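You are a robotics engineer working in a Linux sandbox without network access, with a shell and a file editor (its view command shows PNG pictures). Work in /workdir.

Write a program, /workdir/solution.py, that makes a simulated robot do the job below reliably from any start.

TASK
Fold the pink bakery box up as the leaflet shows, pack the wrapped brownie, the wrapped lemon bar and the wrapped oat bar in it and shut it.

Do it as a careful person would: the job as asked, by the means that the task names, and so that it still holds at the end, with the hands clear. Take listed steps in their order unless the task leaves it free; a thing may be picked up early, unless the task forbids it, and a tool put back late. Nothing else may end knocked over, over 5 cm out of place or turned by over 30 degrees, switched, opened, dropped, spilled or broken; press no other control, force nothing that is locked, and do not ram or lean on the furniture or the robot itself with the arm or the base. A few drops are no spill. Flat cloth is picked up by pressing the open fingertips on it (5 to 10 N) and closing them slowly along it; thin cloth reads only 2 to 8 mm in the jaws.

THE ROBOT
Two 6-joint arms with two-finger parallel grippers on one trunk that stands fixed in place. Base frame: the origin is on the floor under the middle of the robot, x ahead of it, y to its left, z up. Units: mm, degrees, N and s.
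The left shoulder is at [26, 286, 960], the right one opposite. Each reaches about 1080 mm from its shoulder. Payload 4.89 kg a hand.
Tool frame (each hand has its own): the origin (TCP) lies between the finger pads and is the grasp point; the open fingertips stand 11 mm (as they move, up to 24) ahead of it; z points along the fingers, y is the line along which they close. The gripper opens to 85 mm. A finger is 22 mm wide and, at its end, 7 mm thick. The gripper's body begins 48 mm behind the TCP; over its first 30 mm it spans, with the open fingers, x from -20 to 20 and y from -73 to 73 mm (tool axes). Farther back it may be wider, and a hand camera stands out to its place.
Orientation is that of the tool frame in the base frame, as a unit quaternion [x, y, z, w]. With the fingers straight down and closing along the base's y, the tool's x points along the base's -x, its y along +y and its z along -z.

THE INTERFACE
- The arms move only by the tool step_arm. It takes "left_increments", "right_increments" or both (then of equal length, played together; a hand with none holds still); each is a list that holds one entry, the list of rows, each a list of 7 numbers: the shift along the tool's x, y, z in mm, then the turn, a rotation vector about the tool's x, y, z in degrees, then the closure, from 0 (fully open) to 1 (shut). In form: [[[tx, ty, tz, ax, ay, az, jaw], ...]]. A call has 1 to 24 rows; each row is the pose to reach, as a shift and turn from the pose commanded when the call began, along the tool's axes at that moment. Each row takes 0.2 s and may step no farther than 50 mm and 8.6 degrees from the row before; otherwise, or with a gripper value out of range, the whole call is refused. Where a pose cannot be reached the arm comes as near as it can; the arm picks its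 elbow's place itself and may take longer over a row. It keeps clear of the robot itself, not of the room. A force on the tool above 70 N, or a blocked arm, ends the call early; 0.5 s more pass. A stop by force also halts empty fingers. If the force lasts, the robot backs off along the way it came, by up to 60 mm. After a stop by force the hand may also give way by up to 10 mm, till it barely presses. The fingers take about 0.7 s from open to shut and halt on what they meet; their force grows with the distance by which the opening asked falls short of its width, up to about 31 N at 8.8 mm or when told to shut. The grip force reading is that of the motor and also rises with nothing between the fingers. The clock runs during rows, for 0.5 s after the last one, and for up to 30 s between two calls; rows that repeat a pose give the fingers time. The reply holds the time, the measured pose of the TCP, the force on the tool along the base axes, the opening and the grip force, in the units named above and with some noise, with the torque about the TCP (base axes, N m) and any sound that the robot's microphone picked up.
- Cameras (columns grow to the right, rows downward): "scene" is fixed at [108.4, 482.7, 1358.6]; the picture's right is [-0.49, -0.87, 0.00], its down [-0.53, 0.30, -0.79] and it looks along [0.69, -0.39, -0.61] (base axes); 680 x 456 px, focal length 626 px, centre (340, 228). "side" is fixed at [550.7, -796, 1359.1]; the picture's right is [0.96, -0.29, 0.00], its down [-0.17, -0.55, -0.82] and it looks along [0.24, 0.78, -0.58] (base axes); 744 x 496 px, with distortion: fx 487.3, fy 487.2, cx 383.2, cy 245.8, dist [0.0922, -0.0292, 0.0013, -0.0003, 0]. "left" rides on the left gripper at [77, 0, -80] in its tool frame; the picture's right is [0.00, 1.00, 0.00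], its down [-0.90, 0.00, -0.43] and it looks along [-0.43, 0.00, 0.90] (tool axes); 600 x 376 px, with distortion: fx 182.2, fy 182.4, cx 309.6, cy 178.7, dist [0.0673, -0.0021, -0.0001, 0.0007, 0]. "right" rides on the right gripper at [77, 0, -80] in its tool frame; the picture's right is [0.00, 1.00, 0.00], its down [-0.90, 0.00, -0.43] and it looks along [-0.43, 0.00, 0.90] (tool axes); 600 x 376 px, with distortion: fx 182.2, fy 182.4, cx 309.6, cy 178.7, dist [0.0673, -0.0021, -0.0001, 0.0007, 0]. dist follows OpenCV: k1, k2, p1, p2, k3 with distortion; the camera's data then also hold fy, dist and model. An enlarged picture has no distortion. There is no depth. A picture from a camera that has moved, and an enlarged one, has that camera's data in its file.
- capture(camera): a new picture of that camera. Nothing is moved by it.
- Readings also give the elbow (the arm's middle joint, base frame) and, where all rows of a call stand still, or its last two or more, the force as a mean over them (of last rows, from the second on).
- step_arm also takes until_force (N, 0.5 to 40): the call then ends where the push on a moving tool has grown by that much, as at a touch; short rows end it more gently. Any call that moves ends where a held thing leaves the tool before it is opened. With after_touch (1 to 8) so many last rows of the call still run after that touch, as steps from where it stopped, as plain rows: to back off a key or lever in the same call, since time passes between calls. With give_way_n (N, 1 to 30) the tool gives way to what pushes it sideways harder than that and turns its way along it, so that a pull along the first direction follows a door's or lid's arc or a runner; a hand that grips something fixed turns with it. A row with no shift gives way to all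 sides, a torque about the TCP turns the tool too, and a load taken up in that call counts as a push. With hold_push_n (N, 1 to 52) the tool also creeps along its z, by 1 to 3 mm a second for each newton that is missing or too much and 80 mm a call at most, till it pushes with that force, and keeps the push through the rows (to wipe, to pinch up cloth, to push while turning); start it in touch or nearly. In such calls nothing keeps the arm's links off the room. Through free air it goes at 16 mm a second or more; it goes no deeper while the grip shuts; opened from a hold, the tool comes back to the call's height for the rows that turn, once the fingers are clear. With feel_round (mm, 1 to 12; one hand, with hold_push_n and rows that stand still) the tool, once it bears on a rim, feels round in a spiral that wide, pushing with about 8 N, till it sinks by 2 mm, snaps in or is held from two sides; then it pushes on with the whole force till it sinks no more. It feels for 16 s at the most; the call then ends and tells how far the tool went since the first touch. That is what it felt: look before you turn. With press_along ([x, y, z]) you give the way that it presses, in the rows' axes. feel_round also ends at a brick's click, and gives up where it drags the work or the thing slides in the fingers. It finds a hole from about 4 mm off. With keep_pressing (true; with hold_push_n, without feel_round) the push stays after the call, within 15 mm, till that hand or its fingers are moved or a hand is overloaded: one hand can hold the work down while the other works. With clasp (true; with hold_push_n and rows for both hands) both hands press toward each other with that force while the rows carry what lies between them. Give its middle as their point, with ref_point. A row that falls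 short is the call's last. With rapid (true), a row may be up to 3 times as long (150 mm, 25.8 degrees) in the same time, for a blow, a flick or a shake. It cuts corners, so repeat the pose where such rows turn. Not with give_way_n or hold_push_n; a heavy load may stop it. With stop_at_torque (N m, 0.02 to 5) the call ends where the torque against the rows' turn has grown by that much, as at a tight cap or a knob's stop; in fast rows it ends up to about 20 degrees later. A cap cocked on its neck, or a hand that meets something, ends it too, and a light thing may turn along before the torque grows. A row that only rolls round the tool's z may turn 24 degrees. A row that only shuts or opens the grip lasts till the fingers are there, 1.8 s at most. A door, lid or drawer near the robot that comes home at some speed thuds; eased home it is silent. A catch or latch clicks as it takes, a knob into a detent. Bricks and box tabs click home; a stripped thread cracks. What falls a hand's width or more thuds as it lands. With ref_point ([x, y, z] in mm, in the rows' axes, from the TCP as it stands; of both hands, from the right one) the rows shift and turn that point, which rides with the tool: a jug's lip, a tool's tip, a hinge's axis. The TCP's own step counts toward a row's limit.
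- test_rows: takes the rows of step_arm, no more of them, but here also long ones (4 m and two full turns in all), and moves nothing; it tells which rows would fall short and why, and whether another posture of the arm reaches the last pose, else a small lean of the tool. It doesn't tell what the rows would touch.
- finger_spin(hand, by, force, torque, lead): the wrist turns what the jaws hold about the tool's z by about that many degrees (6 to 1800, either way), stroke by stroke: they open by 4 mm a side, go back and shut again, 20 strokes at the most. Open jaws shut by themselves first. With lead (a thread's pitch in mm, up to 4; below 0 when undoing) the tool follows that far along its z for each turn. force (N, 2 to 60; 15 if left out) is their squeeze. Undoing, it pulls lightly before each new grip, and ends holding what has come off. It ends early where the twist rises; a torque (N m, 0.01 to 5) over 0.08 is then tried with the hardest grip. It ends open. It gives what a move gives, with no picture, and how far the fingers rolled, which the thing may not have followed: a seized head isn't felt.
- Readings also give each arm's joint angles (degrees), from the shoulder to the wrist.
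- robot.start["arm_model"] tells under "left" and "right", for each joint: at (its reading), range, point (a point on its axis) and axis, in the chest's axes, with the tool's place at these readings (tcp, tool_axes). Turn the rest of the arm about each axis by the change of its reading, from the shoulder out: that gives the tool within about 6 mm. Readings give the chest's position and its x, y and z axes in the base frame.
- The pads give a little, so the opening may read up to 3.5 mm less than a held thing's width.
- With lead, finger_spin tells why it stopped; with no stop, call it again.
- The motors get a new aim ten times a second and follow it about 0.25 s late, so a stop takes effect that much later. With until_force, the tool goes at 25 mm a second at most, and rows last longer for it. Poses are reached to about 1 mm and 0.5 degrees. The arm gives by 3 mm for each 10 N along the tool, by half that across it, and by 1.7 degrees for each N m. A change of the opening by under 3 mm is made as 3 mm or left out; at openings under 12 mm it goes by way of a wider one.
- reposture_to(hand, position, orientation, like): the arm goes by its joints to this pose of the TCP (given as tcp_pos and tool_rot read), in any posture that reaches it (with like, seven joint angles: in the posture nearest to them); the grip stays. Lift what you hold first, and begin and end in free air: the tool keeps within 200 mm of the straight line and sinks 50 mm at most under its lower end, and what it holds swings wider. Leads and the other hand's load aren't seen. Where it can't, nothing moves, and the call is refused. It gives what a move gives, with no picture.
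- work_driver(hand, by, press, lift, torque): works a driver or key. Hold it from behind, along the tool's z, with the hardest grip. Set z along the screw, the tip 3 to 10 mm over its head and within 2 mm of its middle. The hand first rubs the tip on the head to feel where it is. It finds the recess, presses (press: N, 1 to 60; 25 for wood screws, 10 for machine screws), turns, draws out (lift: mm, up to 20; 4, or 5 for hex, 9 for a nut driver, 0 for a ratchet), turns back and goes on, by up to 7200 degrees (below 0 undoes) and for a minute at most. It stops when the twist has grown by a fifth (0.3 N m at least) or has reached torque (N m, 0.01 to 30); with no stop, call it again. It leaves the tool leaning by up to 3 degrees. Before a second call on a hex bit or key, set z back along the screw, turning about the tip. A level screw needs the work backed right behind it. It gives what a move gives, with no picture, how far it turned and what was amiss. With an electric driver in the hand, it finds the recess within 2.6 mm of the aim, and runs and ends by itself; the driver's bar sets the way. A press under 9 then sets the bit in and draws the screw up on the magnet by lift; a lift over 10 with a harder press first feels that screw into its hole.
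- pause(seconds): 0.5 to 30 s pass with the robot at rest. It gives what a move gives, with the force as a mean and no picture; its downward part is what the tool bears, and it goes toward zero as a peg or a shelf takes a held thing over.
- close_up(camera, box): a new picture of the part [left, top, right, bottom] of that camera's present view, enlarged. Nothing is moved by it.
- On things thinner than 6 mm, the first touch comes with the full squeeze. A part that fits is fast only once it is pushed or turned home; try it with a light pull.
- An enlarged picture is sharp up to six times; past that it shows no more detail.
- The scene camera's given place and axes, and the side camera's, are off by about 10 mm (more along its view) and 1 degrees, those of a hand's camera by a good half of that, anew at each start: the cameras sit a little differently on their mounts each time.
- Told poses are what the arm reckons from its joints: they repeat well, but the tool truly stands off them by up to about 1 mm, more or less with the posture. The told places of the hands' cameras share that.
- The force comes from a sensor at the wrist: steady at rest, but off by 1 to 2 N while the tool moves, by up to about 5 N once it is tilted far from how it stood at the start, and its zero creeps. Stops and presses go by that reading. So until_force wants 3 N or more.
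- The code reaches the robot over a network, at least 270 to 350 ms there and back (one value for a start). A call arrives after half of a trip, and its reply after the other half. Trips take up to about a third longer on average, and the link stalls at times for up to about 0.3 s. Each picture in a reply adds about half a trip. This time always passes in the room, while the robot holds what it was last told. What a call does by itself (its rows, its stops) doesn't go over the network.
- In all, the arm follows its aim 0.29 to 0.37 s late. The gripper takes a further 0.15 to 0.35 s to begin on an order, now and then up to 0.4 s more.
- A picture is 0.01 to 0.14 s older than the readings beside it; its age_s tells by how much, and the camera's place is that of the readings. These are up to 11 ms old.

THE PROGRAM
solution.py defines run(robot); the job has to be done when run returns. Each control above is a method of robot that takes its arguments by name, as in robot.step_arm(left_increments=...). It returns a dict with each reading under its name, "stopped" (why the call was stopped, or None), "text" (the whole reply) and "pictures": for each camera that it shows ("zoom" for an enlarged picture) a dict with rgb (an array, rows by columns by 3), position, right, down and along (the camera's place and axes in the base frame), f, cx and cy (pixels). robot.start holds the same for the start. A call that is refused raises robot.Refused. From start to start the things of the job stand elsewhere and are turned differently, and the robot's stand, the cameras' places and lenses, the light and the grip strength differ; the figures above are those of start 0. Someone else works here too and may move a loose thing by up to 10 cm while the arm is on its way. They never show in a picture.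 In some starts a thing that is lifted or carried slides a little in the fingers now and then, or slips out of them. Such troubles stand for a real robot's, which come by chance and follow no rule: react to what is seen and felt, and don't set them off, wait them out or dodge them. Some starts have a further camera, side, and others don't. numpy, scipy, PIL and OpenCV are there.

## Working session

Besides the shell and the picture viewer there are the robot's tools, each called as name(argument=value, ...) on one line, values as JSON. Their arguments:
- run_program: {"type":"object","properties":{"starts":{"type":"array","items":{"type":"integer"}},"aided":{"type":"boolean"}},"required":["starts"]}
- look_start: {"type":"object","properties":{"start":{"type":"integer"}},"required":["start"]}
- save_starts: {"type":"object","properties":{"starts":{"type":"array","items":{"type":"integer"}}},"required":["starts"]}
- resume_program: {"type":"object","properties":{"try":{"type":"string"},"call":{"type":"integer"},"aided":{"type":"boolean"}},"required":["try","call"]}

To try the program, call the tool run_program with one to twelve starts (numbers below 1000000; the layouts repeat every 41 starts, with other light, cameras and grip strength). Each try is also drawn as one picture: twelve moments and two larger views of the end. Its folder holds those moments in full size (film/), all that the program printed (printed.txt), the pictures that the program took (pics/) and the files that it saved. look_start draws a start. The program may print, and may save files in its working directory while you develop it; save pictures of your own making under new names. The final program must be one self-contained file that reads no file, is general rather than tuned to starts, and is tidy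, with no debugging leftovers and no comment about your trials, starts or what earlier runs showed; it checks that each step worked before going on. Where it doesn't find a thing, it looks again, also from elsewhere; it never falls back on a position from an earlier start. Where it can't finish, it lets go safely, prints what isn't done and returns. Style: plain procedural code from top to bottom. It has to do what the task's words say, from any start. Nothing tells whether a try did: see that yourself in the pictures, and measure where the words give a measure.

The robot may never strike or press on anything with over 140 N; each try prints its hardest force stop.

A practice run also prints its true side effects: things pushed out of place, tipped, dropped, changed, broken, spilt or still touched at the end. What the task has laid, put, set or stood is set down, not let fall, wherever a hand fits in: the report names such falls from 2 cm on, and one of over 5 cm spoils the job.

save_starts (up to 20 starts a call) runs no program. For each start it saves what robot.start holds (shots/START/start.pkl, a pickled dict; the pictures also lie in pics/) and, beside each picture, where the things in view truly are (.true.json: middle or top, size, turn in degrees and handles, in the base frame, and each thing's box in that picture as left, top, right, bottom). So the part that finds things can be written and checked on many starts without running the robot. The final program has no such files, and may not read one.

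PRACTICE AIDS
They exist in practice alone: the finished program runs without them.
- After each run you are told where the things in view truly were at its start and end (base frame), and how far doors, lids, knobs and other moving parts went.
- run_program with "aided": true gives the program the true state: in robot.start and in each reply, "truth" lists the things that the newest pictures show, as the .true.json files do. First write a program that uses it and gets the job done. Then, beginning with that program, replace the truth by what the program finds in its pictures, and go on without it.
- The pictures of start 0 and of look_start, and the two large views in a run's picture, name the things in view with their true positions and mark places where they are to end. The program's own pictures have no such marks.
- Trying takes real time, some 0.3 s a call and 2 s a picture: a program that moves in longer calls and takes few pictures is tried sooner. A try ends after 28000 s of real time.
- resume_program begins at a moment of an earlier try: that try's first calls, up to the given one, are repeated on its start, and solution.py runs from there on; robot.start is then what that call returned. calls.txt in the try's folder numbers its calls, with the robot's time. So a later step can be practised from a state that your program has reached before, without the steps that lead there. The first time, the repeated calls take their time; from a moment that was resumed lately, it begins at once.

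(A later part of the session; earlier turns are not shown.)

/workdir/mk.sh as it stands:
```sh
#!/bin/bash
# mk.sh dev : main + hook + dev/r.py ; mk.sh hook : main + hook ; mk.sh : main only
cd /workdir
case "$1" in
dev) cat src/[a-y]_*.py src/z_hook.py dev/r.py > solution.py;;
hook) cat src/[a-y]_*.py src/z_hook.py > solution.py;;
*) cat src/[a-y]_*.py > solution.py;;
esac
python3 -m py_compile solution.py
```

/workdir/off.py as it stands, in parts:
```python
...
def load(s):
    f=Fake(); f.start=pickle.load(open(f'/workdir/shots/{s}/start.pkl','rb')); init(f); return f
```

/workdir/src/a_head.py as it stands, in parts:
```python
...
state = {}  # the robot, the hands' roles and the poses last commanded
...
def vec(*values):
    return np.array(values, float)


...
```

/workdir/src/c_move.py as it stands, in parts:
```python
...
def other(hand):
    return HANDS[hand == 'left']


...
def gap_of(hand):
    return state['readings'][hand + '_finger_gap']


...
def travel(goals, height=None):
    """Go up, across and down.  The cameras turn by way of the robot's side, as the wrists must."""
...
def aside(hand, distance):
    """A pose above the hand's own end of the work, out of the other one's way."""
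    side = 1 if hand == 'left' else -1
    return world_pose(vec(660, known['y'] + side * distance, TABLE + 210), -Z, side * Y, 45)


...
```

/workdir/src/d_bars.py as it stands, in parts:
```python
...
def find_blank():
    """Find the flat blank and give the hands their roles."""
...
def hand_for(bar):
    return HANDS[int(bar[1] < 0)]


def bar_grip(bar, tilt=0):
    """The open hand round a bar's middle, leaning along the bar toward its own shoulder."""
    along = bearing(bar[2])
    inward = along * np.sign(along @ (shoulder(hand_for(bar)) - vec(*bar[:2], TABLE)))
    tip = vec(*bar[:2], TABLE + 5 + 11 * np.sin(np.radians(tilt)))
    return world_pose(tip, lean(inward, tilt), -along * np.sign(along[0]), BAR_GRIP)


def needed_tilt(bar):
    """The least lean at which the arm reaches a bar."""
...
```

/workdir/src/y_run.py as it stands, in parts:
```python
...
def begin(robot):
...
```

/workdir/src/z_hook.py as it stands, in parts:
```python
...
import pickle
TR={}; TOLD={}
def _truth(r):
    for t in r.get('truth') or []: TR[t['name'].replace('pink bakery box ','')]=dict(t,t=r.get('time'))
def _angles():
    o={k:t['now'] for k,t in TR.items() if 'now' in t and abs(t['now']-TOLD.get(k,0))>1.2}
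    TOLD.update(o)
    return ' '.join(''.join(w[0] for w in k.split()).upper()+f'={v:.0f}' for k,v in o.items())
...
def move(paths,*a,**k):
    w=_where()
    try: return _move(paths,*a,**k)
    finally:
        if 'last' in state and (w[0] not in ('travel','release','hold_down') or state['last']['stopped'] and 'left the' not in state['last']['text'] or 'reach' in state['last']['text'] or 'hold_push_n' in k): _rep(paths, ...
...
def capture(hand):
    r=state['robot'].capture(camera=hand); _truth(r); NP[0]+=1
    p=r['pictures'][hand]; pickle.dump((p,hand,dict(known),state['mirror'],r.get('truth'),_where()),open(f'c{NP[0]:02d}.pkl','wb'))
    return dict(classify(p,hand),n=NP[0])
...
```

View /workdir/runs/025_start35/film.png

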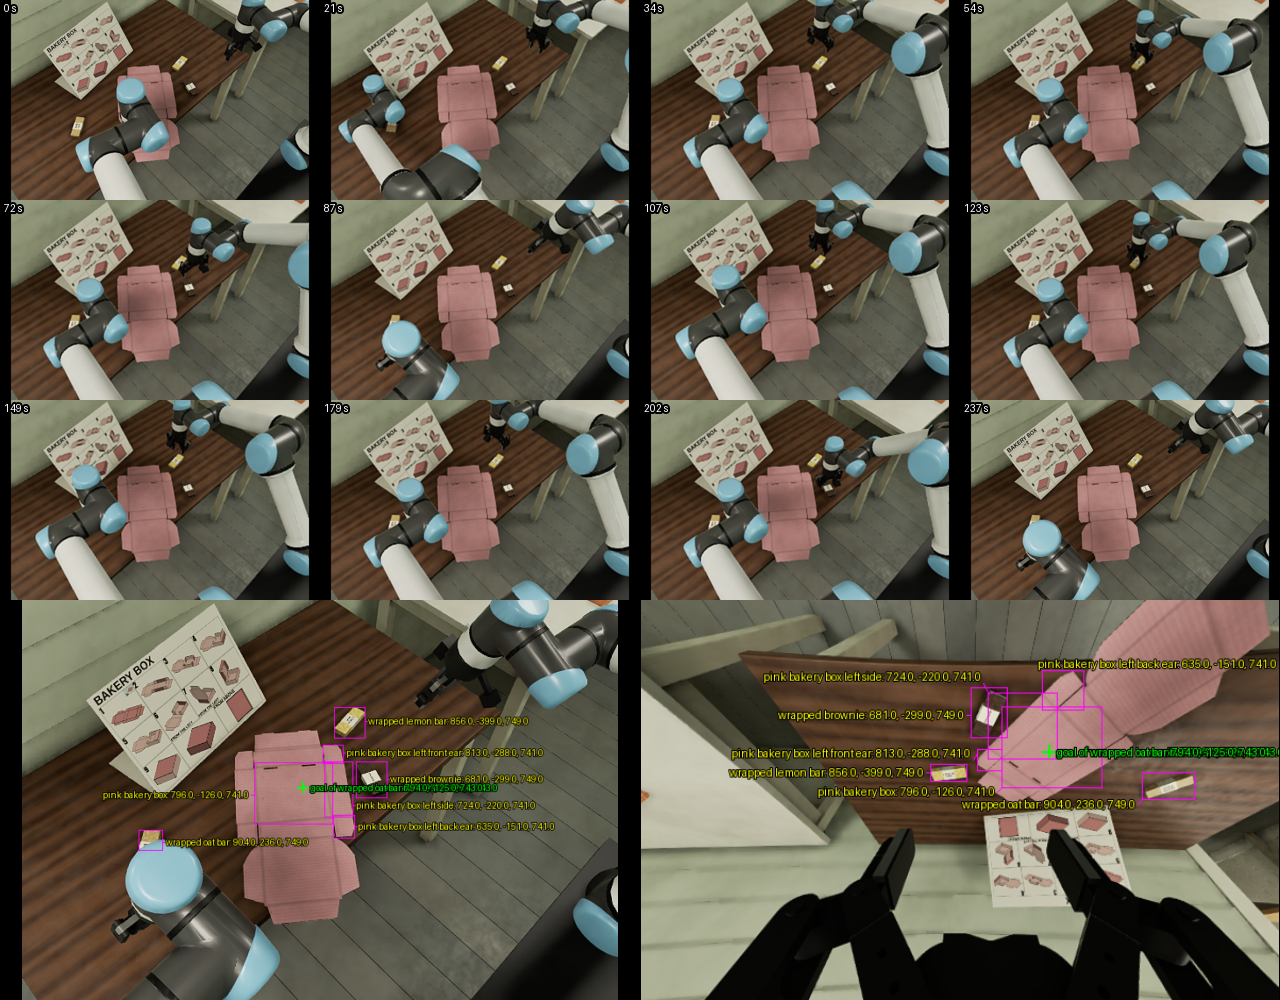

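```bash
cd /workdir; python3 - <<'E'
import re
s=open('src/z_hook.py').read()
s=re.sub(r'\bprint\(','log(',s)
s=s.replace("TR={}; TOLD={}","""TR={}; TOLD={}
import builtins
def log(*a):
    with open('log.txt','a') as f: builtins.print(*a,file=f)
def print(*a):
    log('>>>',*a); builtins.print(*a)""")
open('src/z_hook.py','w').write(s)
import json,glob
for n in (1,2,3,4,5,6,8,10):
    t=json.load(open(glob.glob(f'shots/{n}/pics/*scene.true.json')[0]))['things']
    print(n,[(x['name'][-8:],x['centre'][:2],x['yaw']) for x in t if 'wrapped' in x['name'] or x['name']=='pink bakery box'])
E
cat > dev/r.py <<'E'
def run(robot):
    begin(robot); state['w']=200; _truth(robot.start)
    pics=find_blank()
    bx=TR['pink bakery box']['centre'][0]
    low={743:37}.get(round(bx))
    bars={n:vec(*t['centre'][:2],t['yaw']) for n,t in TR.items() if n.startswith('wrapped')}
    lows=[37,35,33,31]
    k=int(round(bx))%4
    for i,(n,b) in enumerate(sorted(bars.items())):
        low=lows[(k+i)%4]
        if needed_tilt(b): continue
        print(n,'down to',low)
        hand=hand_for(b); place,tool,_=bar_grip(b,0)
        travel({hand:(place+60*Z,tool,64),other(hand):aside(other(hand),400)})
        move({hand:[(place,tool,64)]},mm=15)
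        o=[]
        for g in [x for x in (41,39,38,37,36,35,33,31) if x>=low]:
            move({hand:[(place,tool,48)]*4+[(place,tool,g)]*5+[(place+6*Z,tool,g)]*5})
            r=state['readings']; o.append((g,gap_of(hand),r[hand+'_grasp_force'],r[hand+'_contact_force'][2]))
            if g==low: capture(hand)
            move({hand:[(place,tool,g)]*2+[(place,tool,48)]*4},mm=4)
        move({hand:[(place+60*Z,tool,48)]*4},mm=15)
        print(o,state['readings'][hand+'_contact_force'][2])
E
./mk.sh dev
```

```text
1 [('kery box', [752.0, -117.0], 29.0), (' brownie', [734.0, -433.0], -66.0), ('emon bar', [887.0, -386.0], -19.0), (' oat bar', [680.0, 301.0], -21.0)]
2 [('kery box', [754.0, -43.0], 24.0), (' brownie', [700.0, -426.0], -53.0), ('emon bar', [757.0, -323.0], 170.0), (' oat bar', [719.0, 385.0], 54.0)]
3 [('kery box', [743.0, -79.0], 12.0), (' brownie', [747.0, -396.0], -3.0), ('emon bar', [904.0, -330.0], -84.0), (' oat bar', [813.0, 405.0], -46.0)]
4 [('kery box', [789.0, -56.0], -9.0), (' brownie', [665.0, -305.0], 13.0), ('emon bar', [805.0, -415.0], -99.0), (' oat bar', [856.0, 369.0], -151.0)]
5 [('kery box', [776.0, -44.0], 17.0), (' brownie', [830.0, -517.0], 20.0), ('emon bar', [631.0, -361.0], -68.0), (' oat bar', [714.0, 414.0], 140.0)]
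6 [('kery box', [693.0, -51.0], 17.0), (' brownie', [650.0, -351.0], 96.0), ('emon bar', [859.0, -368.0], -178.0), (' oat bar', [823.0, 374.0], 159.0)]
8 [('kery box', [749.0, -199.0], -9.0), (' brownie', [904.0, -455.0], -164.0), ('emon bar', [643.0, -468.0], 144.0), (' oat bar', [768.0, 283.0], -114.0)]
10 [('kery box', [773.0, -70.0], 25.0), (' brownie', [739.0, -384.0], -125.0), ('emon bar', [944.0, -370.0], -60.0), (' oat bar', [737.0, 347.0], 26.0)]
```

run_program(starts=[1,2,3,35], aided=true)

```text
start 1: the program ran to its end; ended at 156 s after 53 calls; force stops 0; side effects: bar oat broken; picture: runs/026_start1/film.png
truly, at the start (base frame, mm): pink bakery box middle [752.0, -117.0, 741.0], turned 29.0 degrees; wrapped brownie middle [734.0, -433.0, 749.0], turned -66.0 degrees; pink bakery box inside top [752.0, -115.0, 743.0], turned 29.0 degrees; wrapped lemon bar middle [887.0, -386.0, 749.0], turned -19.0 degrees; wrapped oat bar middle [680.0, 301.0, 749.0], turned -21.0 degrees; pink bakery box right lid wing middle [736.0, 132.0, 741.0], turned to 0.0 degrees (shut 90.0, open 0.0); pink bakery box lid flap middle [593.0, 166.0, 741.0], turned to 0.0 degrees (shut 90.0, open 0.0); pink bakery box lid middle [644.0, 76.0, 741.0], turned to -0.0 degrees (shut 90.0, open 0.0); pink bakery box right back ear middle [800.0, 39.0, 741.0], turned to 0.0 degrees (shut 90.0, open 0.0); pink bakery box left front ear middle [705.0, -273.0, 741.0], turned to -0.0 degrees (shut 90.0, open 0.0); pink bakery box back wall middle [697.0, -18.0, 741.0], turned to -0.0 degrees (shut 90.0, open 0.0); pink bakery box left lid wing middle [548.0, 26.0, 741.0], turned to 0.0 degrees (shut 90.0, open 0.0); pink bakery box left side middle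 [649.0, -175.0, 741.0], turned to 0.0 degrees (shut 90.0, open 0.0); pink bakery box left back ear middle [594.0, -77.0, 741.0], turned to 0.0 degrees (shut 90.0, open 0.0); pink bakery box inner wall middle [837.0, -267.0, 741.0], turned to -0.0 degrees (shut 90.0, open 0.0); pink bakery box right side middle [855.0, -59.0, 741.0], turned to 0.0 degrees (shut 90.0, open 0.0)
truly, at the end (base frame, mm): pink bakery box middle [752.0, -117.0, 741.0], turned 29.0 degrees; wrapped brownie middle [806.0, -413.0, 749.0], turned -62.0 degrees; pink bakery box inside top [752.0, -115.0, 743.0], turned 29.0 degrees; wrapped lemon bar middle [887.0, -386.0, 749.0], turned -19.0 degrees; wrapped oat bar middle [681.0, 300.0, 749.0], turned -21.0 degrees; pink bakery box lid flap middle [593.0, 166.0, 741.0], turned to 0.0 degrees (shut 90.0, open 0.0); pink bakery box right lid wing middle [736.0, 132.0, 741.0], turned to 0.0 degrees (shut 90.0, open 0.0); pink bakery box lid middle [644.0, 76.0, 741.0], turned to -0.0 degrees (shut 90.0, open 0.0); pink bakery box right back ear middle [800.0, 39.0, 741.0], turned to 0.0 degrees (shut 90.0, open 0.0); pink bakery box left lid wing middle [548.0, 26.0, 741.0], turned to 0.0 degrees (shut 90.0, open 0.0); pink bakery box back wall middle [697.0, -18.0, 741.0], turned to -0.0 degrees (shut 90.0, open 0.0); pink bakery box left front ear middle [705.0, -273.0, 741.0], turned to -0.0 degrees (shut 90.0, open 0.0); pink bakery box inner wall middle [837.0, -267.0, 741.0], turned to -0.0 degrees (shut 90.0, open 0.0); pink bakery box wall top middle [823.0, -242.0, 741.0], turned to -0.0 degrees (shut 90.0, open 0.0); pink bakery box left back ear middle [594.0, -77.0, 741.0], turned to 0.0 degrees (shut 90.0, open 0.0); pink bakery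 box front wall middle [808.0, -216.0, 741.0], turned to -0.0 degrees (shut 90.0, open 0.0)
truly, parts that move: pink bakery box right lid wing turns from 90 (shut) to 0 (open) degrees: 0 at the start, 0 to 0 on the way, 0 at the end; pink bakery box lid flap turns from 90 (shut) to 0 (open) degrees: 0 at the start, 0 to 0 on the way, 0 at the end; pink bakery box lid turns from 90 (shut) to 0 (open) degrees: -0 at the start, -0 to -0 on the way, -0 at the end; pink bakery box right back ear turns from 90 (shut) to 0 (open) degrees: 0 at the start, 0 to 0 on the way, 0 at the end; pink bakery box left front ear turns from 90 (shut) to 0 (open) degrees: -0 at the start, -0 to -0 on the way, -0 at the end; pink bakery box back wall turns from 90 (shut) to 0 (open) degrees: -0 at the start, -0 to -0 on the way, -0 at the end; pink bakery box left lid wing turns from 90 (shut) to 0 (open) degrees: 0 at the start, 0 to 0 on the way, 0 at the end; pink bakery box left side turns from 90 (shut) to 0 (open) degrees: 0 at the start, 0 to 0 on the way, 0 at the end
wrapped brownie down to 37
[(41, 41.2, 0.2, -0.4), (39, 39.2, 0.0, -0.1), (38, 38.4, 0.1, -0.3), (37, 37.2, 0.1, 0.1)] -0.2
wrapped lemon bar down to 35
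[(41, 41.2, 0.1, 0.1), (39, 39.6, 1.3, -0.6), (38, 38.4, 2.1, -0.7), (37, 37.9, 2.9, -0.4), (36, 37.7, 6.0, -0.3), (35, 37.7, 6.5, -0.5)] -0.1
wrapped oat bar down to 33
[(41, 41.2, 0.0, -0.8), (39, 39.6, 0.8, -1.2), (38, 37.9, 0.0, -0.3), (37, 37.2, 0.8, -1.3), (36, 36.4, 0.5, -1.1), (35, 35.6, 1.0, -1.0), (33, 34.4, 5.9, -1.7)] -0.4

start 2: the program ran to its end; ended at 160 s after 53 calls; force stops 0; side effects: none; picture: runs/026_start2/film.png
truly, at the start (base frame, mm): pink bakery box middle [754.0, -43.0, 741.0], turned 24.0 degrees; wrapped brownie middle [700.0, -426.0, 749.0], turned -53.0 degrees; pink bakery box inside top [754.0, -42.0, 743.0], turned 24.0 degrees; wrapped lemon bar middle [757.0, -323.0, 749.0], turned 170.0 degrees; wrapped oat bar middle [719.0, 385.0, 749.0], turned 54.0 degrees; pink bakery box left front ear middle [692.0, -194.0, 741.0], turned to -0.0 degrees (shut 90.0, open 0.0); pink bakery box left lid wing middle [565.0, 119.0, 741.0], turned to 0.0 degrees (shut 90.0, open 0.0); pink bakery box lid middle [665.0, 159.0, 741.0], turned to -0.0 degrees (shut 90.0, open 0.0); pink bakery box left back ear middle [601.0, 12.0, 741.0], turned to 0.0 degrees (shut 90.0, open 0.0); pink bakery box lid flap middle [623.0, 254.0, 741.0], turned to 0.0 degrees (shut 90.0, open 0.0); pink bakery box back wall middle [709.0, 60.0, 741.0], turned to -0.0 degrees (shut 90.0, open 0.0); pink bakery box left side middle [646.0, -91.0, 741.0], turned to 0.0 degrees (shut 90.0, open 0.0); pink bakery box inner wall middle [824.0, -201.0, 741.0], turned to -0.0 degrees (shut 90.0, open 0.0); pink bakery box wall top middle [812.0, -174.0, 741.0], turned to -0.0 degrees (shut 90.0, open 0.0); pink bakery box right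 lid wing middle [762.0, 206.0, 741.0], turned to 0.0 degrees (shut 90.0, open 0.0); pink bakery box front wall middle [800.0, -147.0, 741.0], turned to -0.0 degrees (shut 90.0, open 0.0)
truly, at the end (base frame, mm): pink bakery box middle [754.0, -43.0, 741.0], turned 24.0 degrees; wrapped brownie middle [700.0, -426.0, 749.0], turned -53.0 degrees; pink bakery box inside top [754.0, -42.0, 743.0], turned 24.0 degrees; wrapped lemon bar middle [757.0, -323.0, 749.0], turned 170.0 degrees; wrapped oat bar middle [718.0, 385.0, 749.0], turned 54.0 degrees; pink bakery box lid flap middle [623.0, 254.0, 741.0], turned to 0.0 degrees (shut 90.0, open 0.0); pink bakery box right lid wing middle [762.0, 206.0, 741.0], turned to 0.0 degrees (shut 90.0, open 0.0); pink bakery box lid middle [665.0, 159.0, 741.0], turned to -0.0 degrees (shut 90.0, open 0.0); pink bakery box right back ear middle [817.0, 107.0, 741.0], turned to 0.0 degrees (shut 90.0, open 0.0); pink bakery box left lid wing middle [565.0, 119.0, 741.0], turned to 0.0 degrees (shut 90.0, open 0.0); pink bakery box back wall middle [709.0, 60.0, 741.0], turned to -0.0 degrees (shut 90.0, open 0.0); pink bakery box left front ear middle [692.0, -194.0, 741.0], turned to -0.0 degrees (shut 90.0, open 0.0); pink bakery box inner wall middle [824.0, -201.0, 741.0], turned to -0.0 degrees (shut 90.0, open 0.0); pink bakery box wall top middle [812.0, -174.0, 741.0], turned to -0.0 degrees (shut 90.0, open 0.0); pink bakery box left back ear middle [601.0, 12.0, 741.0], turned to 0.0 degrees (shut 90.0, open 0.0); pink bakery box front wall middle [800.0, -147.0, 741.0], turned to -0.0 degrees (shut 90.0, open 0.0)
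truly, parts that move: pink bakery box left front ear turns from 90 (shut) to 0 (open) degrees: -0 at the start, -0 to -0 on the way, -0 at the end; pink bakery box left lid wing turns from 90 (shut) to 0 (open) degrees: 0 at the start, 0 to 0 on the way, 0 at the end; pink bakery box lid turns from 90 (shut) to 0 (open) degrees: -0 at the start, -0 to -0 on the way, -0 at the end; pink bakery box left back ear turns from 90 (shut) to 0 (open) degrees: 0 at the start, 0 to 0 on the way, 0 at the end; pink bakery box lid flap turns from 90 (shut) to 0 (open) degrees: 0 at the start, 0 to 0 on the way, 0 at the end; pink bakery box back wall turns from 90 (shut) to 0 (open) degrees: -0 at the start, -0 to -0 on the way, -0 at the end; pink bakery box left side turns from 90 (shut) to 0 (open) degrees: 0 at the start, 0 to 0 on the way, 0 at the end; pink bakery box inner wall turns from 90 (shut) to 0 (open) degrees: -0 at the start, -0 to -0 on the way, -0 at the end
wrapped brownie down to 33
[(41, 41.2, 0.1, -0.6), (39, 39.6, 0.8, -0.9), (38, 38.0, 1.1, -1.1), (37, 37.6, 0.7, -0.6), (36, 36.4, 1.3, -1.0), (35, 36.0, 1.6, -1.2), (33, 34.4, 3.2, -1.0)] -0.2
wrapped lemon bar down to 31
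[(41, 41.2, 0.2, -0.7), (39, 39.6, 0.8, -1.0), (38, 39.2, 3.0, -0.9), (37, 38.9, 4.4, -1.0), (36, 38.9, 6.2, -0.9), (35, 38.3, 8.0, -0.8), (33, 38.0, 13.6, -1.1), (31, 37.6, 17.8, -1.0)] -0.2
wrapped oat bar down to 37
[(41, 41.2, 0.1, -0.9), (39, 39.6, 0.8, -0.9), (38, 38.9, 2.3, -1.4), (37, 38.9, 3.8, -1.4)] -0.4

start 3: the program ran to its end; ended at 166 s after 54 calls; force stops 0; side effects: bar brownie broken; bar oat broken; picture: runs/026_start3/film.png
truly, at the start (base frame, mm): pink bakery box middle [743.0, -79.0, 741.0], turned 12.0 degrees; wrapped brownie middle [747.0, -396.0, 749.0], turned -3.0 degrees; pink bakery box inside top [743.0, -78.0, 743.0], turned 12.0 degrees; wrapped lemon bar middle [904.0, -330.0, 749.0], turned -84.0 degrees; wrapped oat bar middle [813.0, 405.0, 749.0], turned -46.0 degrees; pink bakery box left lid wing middle [591.0, 118.0, 741.0], turned to 0.0 degrees (shut 90.0, open 0.0); pink bakery box left back ear middle [605.0, 6.0, 741.0], turned to 0.0 degrees (shut 90.0, open 0.0); pink bakery box lid middle [697.0, 137.0, 741.0], turned to 0.0 degrees (shut 90.0, open 0.0); pink bakery box lid flap middle [676.0, 238.0, 741.0], turned to 0.0 degrees (shut 90.0, open 0.0); pink bakery box back wall middle [720.0, 32.0, 741.0], turned to -0.0 degrees (shut 90.0, open 0.0); pink bakery box inner wall middle [779.0, -248.0, 741.0], turned to -0.0 degrees (shut 90.0, open 0.0); pink bakery box left front ear middle [651.0, -214.0, 741.0], turned to -0.0 degrees (shut 90.0, open 0.0); pink bakery box wall top middle [773.0, -219.0, 741.0], turned to -0.0 degrees (shut 90.0, open 0.0); pink bakery box right lid wing middle [802.0, 163.0, 741.0], turned to 0.0 degrees (shut 90.0, open 0.0); pink bakery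 box left side middle [628.0, -104.0, 741.0], turned to 0.0 degrees (shut 90.0, open 0.0); pink bakery box front wall middle [767.0, -190.0, 741.0], turned to -0.0 degrees (shut 90.0, open 0.0)
truly, at the end (base frame, mm): pink bakery box middle [743.0, -79.0, 741.0], turned 12.0 degrees; wrapped brownie middle [747.0, -396.0, 749.0], turned -3.0 degrees; pink bakery box inside top [743.0, -78.0, 743.0], turned 12.0 degrees; wrapped lemon bar middle [904.0, -331.0, 749.0], turned -84.0 degrees; wrapped oat bar middle [814.0, 406.0, 749.0], turned -46.0 degrees; pink bakery box lid flap middle [676.0, 238.0, 741.0], turned to 0.0 degrees (shut 90.0, open 0.0); pink bakery box right lid wing middle [802.0, 163.0, 741.0], turned to 0.0 degrees (shut 90.0, open 0.0); pink bakery box lid middle [697.0, 137.0, 741.0], turned to 0.0 degrees (shut 90.0, open 0.0); pink bakery box inner wall middle [779.0, -248.0, 741.0], turned to -0.0 degrees (shut 90.0, open 0.0); pink bakery box left front ear middle [651.0, -214.0, 741.0], turned to -0.0 degrees (shut 90.0, open 0.0); pink bakery box right back ear middle [835.0, 55.0, 741.0], turned to 0.0 degrees (shut 90.0, open 0.0); pink bakery box wall top middle [773.0, -219.0, 741.0], turned to -0.0 degrees (shut 90.0, open 0.0); pink bakery box left lid wing middle [591.0, 118.0, 741.0], turned to 0.0 degrees (shut 90.0, open 0.0); pink bakery box front wall middle [767.0, -190.0, 741.0], turned to -0.0 degrees (shut 90.0, open 0.0); pink bakery box back wall middle [720.0, 32.0, 741.0], turned to -0.0 degrees (shut 90.0, open 0.0); pink bakery box left side middle [628.0, -104.0, 741.0], turned to 0.0 degrees (shut 90.0, open 0.0)
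truly, parts that move: pink bakery box left lid wing turns from 90 (shut) to 0 (open) degrees: 0 at the start, 0 to 0 on the way, 0 at the end; pink bakery box left back ear turns from 90 (shut) to 0 (open) degrees: 0 at the start, 0 to 0 on the way, 0 at the end; pink bakery box lid turns from 90 (shut) to 0 (open) degrees: 0 at the start, 0 to 0 on the way, 0 at the end; pink bakery box lid flap turns from 90 (shut) to 0 (open) degrees: 0 at the start, 0 to 0 on the way, 0 at the end; pink bakery box back wall turns from 90 (shut) to 0 (open) degrees: -0 at the start, -0 to -0 on the way, -0 at the end; pink bakery box inner wall turns from 90 (shut) to 0 (open) degrees: -0 at the start, -0 to -0 on the way, -0 at the end; pink bakery box left front ear turns from 90 (shut) to 0 (open) degrees: -0 at the start, -0 to -0 on the way, -0 at the end; pink bakery box wall top turns from 90 (shut) to 0 (open) degrees: -0 at the start, -0 to -0 on the way, -0 at the end
wrapped brownie down to 31
[(41, 41.0, 0.1, -0.3), (39, 39.6, 0.4, -1.4), (38, 36.4, 1.4, -0.7), (37, 36.0, 2.2, -1.6), (36, 36.4, 1.7, -0.9), (35, 33.8, 4.1, -1.5), (33, 33.5, 0.3, -0.4), (31, 31.0, 1.3, -0.6)] -0.8
wrapped lemon bar down to 37
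[(41, 40.7, 0.0, -0.3), (39, 39.6, 2.2, -1.1), (38, 37.4, 0.6, -0.6), (37, 37.1, 1.9, -0.7)] -0.6
wrapped oat bar down to 35
[(41, 41.0, 0.0, -0.6), (39, 39.6, 1.2, -1.1), (38, 39.2, 0.1, -0.7), (37, 37.1, 0.0, 0.1), (36, 36.4, 0.9, -1.1), (35, 34.9, 7.0, -0.9)] -1.1

start 35: the program ran to its end; ended at 157 s after 51 calls; force stops 0; side effects: none; picture: runs/026_start35/film.png
truly, at the start (base frame, mm): pink bakery box middle [796.0, -126.0, 741.0], turned 52.0 degrees; wrapped brownie middle [672.0, -328.0, 749.0], turned 165.0 degrees; pink bakery box inside top [794.0, -125.0, 743.0], turned 52.0 degrees; wrapped lemon bar middle [824.0, -406.0, 749.0], turned 100.0 degrees; wrapped oat bar middle [883.0, 229.0, 749.0], turned 130.0 degrees; pink bakery box lid flap middle [539.0, 73.0, 741.0], turned to -0.0 degrees (shut 90.0, open 0.0); pink bakery box right lid wing middle [684.0, 96.0, 741.0], turned to 0.0 degrees (shut 90.0, open 0.0); pink bakery box lid middle [621.0, 9.0, 741.0], turned to -0.0 degrees (shut 90.0, open 0.0); pink bakery box left lid wing middle [552.0, -74.0, 741.0], turned to 0.0 degrees (shut 90.0, open 0.0); pink bakery box left side middle [724.0, -220.0, 741.0], turned to 0.0 degrees (shut 90.0, open 0.0); pink bakery box back wall middle [706.0, -57.0, 741.0], turned to -0.0 degrees (shut 90.0, open 0.0); pink bakery box right back ear middle [779.0, 36.0, 741.0], turned to 0.0 degrees (shut 90.0, open 0.0); pink bakery box left front ear middle [813.0, -288.0, 741.0], turned to -0.0 degrees (shut 90.0, open 0.0); pink bakery box left back ear middle [635.0, -151.0, 741.0], turned to 0.0 degrees (shut 90.0, open 0.0)
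truly, at the end (base frame, mm): pink bakery box middle [796.0, -126.0, 741.0], turned 52.0 degrees; wrapped brownie middle [672.0, -328.0, 749.0], turned 165.0 degrees; pink bakery box inside top [794.0, -125.0, 743.0], turned 52.0 degrees; wrapped lemon bar middle [823.0, -406.0, 749.0], turned 100.0 degrees; wrapped oat bar middle [882.0, 230.0, 749.0], turned 130.0 degrees; pink bakery box right back ear middle [779.0, 36.0, 741.0], turned to 0.0 degrees (shut 90.0, open 0.0); pink bakery box right lid wing middle [684.0, 96.0, 741.0], turned to 0.0 degrees (shut 90.0, open 0.0); pink bakery box right side middle [868.0, -33.0, 741.0], turned to -0.0 degrees (shut 90.0, open 0.0); pink bakery box back wall middle [706.0, -57.0, 741.0], turned to -0.0 degrees (shut 90.0, open 0.0); pink bakery box right front ear middle [957.0, -102.0, 741.0], turned to -0.0 degrees (shut 90.0, open 0.0); pink bakery box lid middle [621.0, 9.0, 741.0], turned to -0.0 degrees (shut 90.0, open 0.0); pink bakery box left front ear middle [813.0, -288.0, 741.0], turned to -0.0 degrees (shut 90.0, open 0.0); leaflet middle [1136.0, -61.0, 873.0], turned -80.0 degrees; pink bakery box left side middle [724.0, -220.0, 741.0], turned to 0.0 degrees (shut 90.0, open 0.0); pink bakery box lid flap middle [539.0, 73.0, 741.0], turned to -0.0 degrees (shut 90.0, open 0.0); pink bakery box front wall middle [885.0, -195.0, 741.0], turned to -0.0 degrees (shut 90.0, open 0.0)
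truly, parts that move: pink bakery box lid flap turns from 90 (shut) to 0 (open) degrees: -0 at the start, -0 to -0 on the way, -0 at the end; pink bakery box right lid wing turns from 90 (shut) to 0 (open) degrees: 0 at the start, 0 to 0 on the way, 0 at the end; pink bakery box lid turns from 90 (shut) to 0 (open) degrees: -0 at the start, -0 to -0 on the way, -0 at the end; pink bakery box left lid wing turns from 90 (shut) to 0 (open) degrees: 0 at the start, 0 to 0 on the way, 0 at the end; pink bakery box left side turns from 90 (shut) to 0 (open) degrees: 0 at the start, 0 to 0 on the way, 0 at the end; pink bakery box back wall turns from 90 (shut) to 0 (open) degrees: -0 at the start, -0 to -0 on the way, -0 at the end; pink bakery box right back ear turns from 90 (shut) to 0 (open) degrees: 0 at the start, 0 to 0 on the way, 0 at the end; pink bakery box left front ear turns from 90 (shut) to 0 (open) degrees: -0 at the start, -0 to -0 on the way, -0 at the end
wrapped brownie down to 37
[(41, 41.1, 0.0, -0.2), (39, 39.5, 0.5, 0.1), (38, 38.0, 0.9, -0.2), (37, 37.2, 1.5, -1.0)] 0.1
wrapped lemon bar down to 35
[(41, 41.1, 0.0, -0.6), (39, 39.5, 1.9, -0.4), (38, 37.7, 0.6, -0.1), (37, 37.2, 2.1, 0.0), (36, 36.9, 3.6, 0.1), (35, 36.4, 6.7, -0.7)] 0.0
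wrapped oat bar down to 33
[(41, 41.1, 0.1, -0.5), (39, 39.5, 1.3, -0.5), (38, 38.5, 0.0, -0.2), (37, 37.7, 0.0, -0.5), (36, 36.9, 0.5, -0.7), (35, 35.9, 3.7, -0.4), (33, 35.1, 9.2, -1.3)] -0.7
```

```bash
cd /workdir; python3 - <<'E'
import pickle,numpy as np,cv2
from PIL import Image
rows=[]
for s in (1,2,3,35):
    r=[]
    for n in (3,4,5):
        p=pickle.load(open(f'runs/026_start{s}/c{n:02d}.pkl','rb'))[0]
        im=p['rgb'][90:290,200:420]
        r.append(cv2.resize(im,None,fx=1.9,fy=1.9,interpolation=cv2.INTER_CUBIC))
    rows.append(np.hstack(r))
Image.fromarray(np.vstack(rows)).save('/tmp/m.png')
E
```

```text
(no output)
```

View /tmp/m.png

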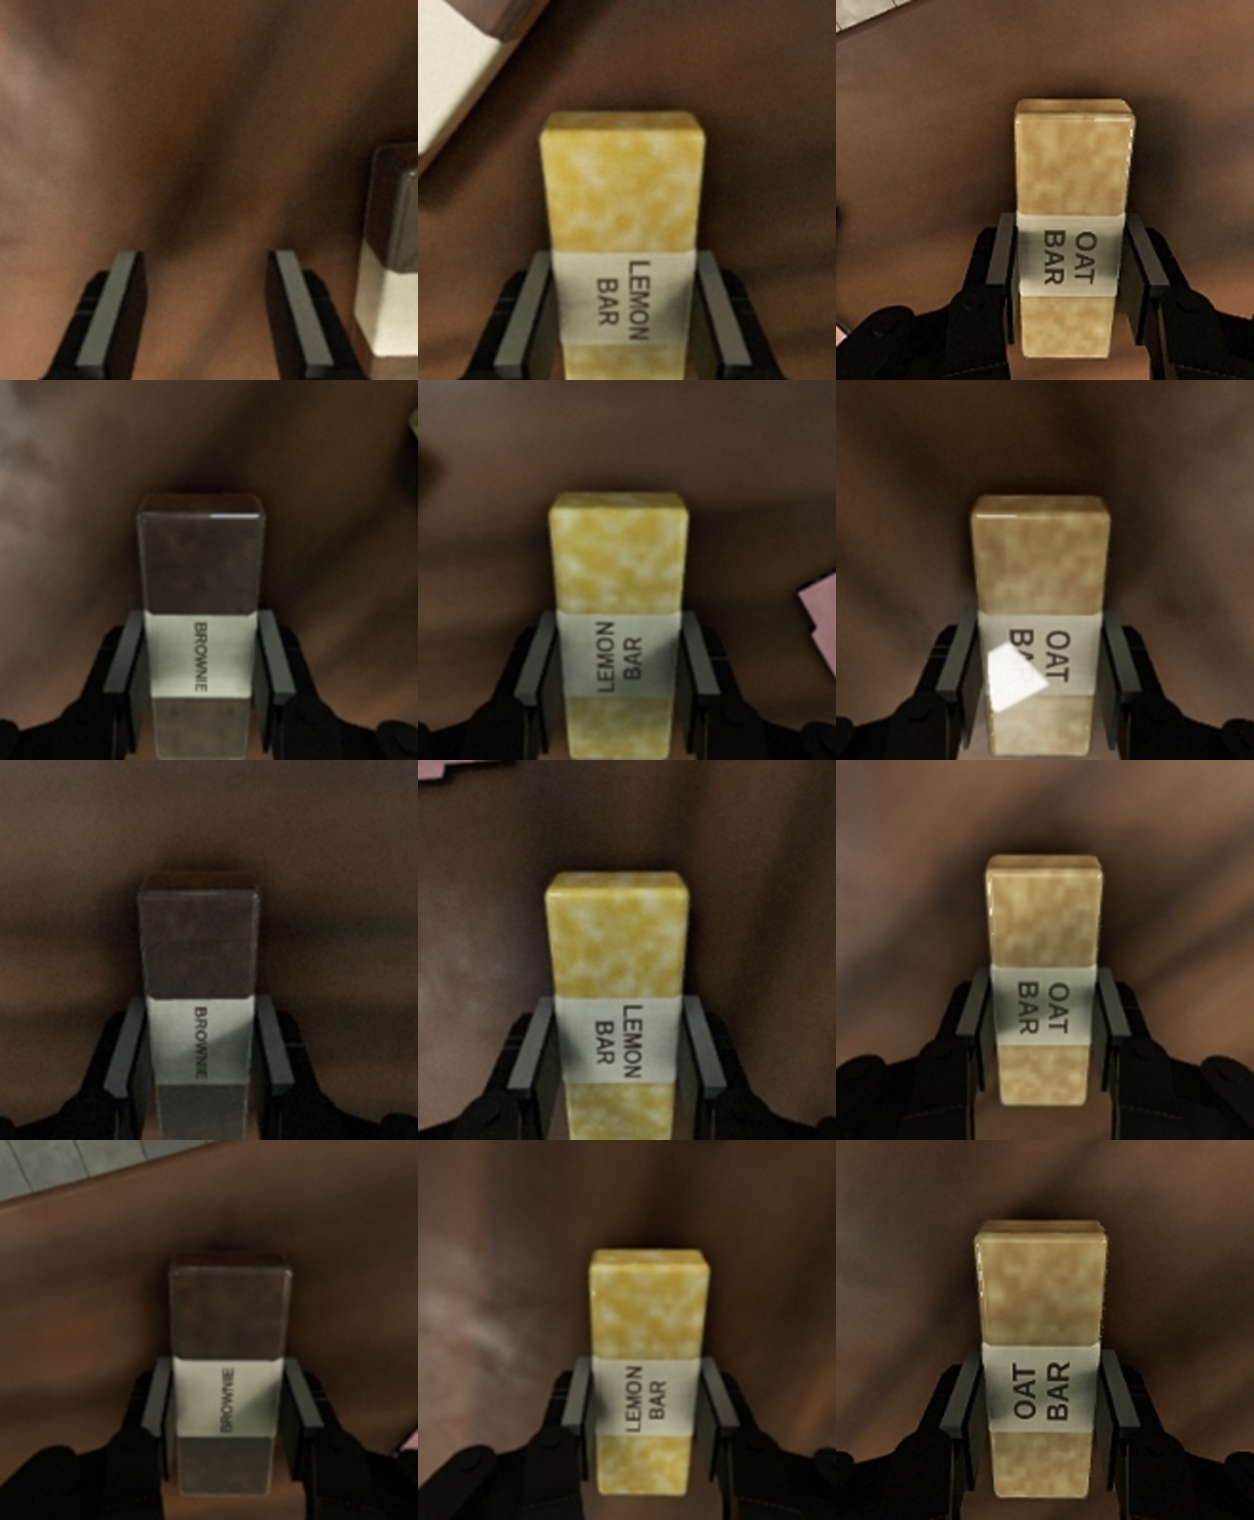

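```bash
cd /workdir; cat > dev/r.py <<'E'
def run(robot):
    begin(robot); state['w']=200; _truth(robot.start)
    pics=find_blank()
    bx=TR['pink bakery box']['centre'][0]
    k=int(round(bx))%3
    names=sorted(n for n in TR if n.startswith('wrapped'))
    for i,n in enumerate(names):
        g=(39,38.4,37.8)[(k+i)%3]
        get=lambda: vec(*TR[n]['centre'][:2],TR[n]['yaw'])
        b=get()
        if needed_tilt(b): continue
        hand=hand_for(b); place,tool,_=bar_grip(b,0)
        travel({hand:(place+100*Z,tool,64),other(hand):aside(other(hand),400)})
        capture(hand); b=get(); place,tool,_=bar_grip(b,0); place=place+3*Z
        move({hand:[(place+60*Z,tool,64),(place,tool,64)]},mm=15)
        o=[]
        rd=lambda: (gap_of(hand),state['readings'][hand+'_grasp_force'],state['readings'][hand+'_contact_force'][2])
        for rep in range(3):
            move({hand:[(place,tool,48)]*3+[(place,tool,g+3.2)]*4+[(place,tool,g)]*5}); a=rd()
            move({hand:[(place-1*Z,tool,g),(place-2*Z,tool,g)]+[(place-3*Z,tool,g)]*4}); c=rd()
            move({hand:[(place+35*Z,tool,g)]*3},mm=8); capture(hand); up=TR[n]['centre'][2]-749
            o.append((a,c[2],up))
            move({hand:[(place,tool,g)]*2+[(place,tool,48)]*4},mm=8)
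        move({hand:[(place+35*Z,tool,48)]*4},mm=15); capture(hand)
        print(n[8:],g,o)
E
./mk.sh dev
```

```text
(no output)
```

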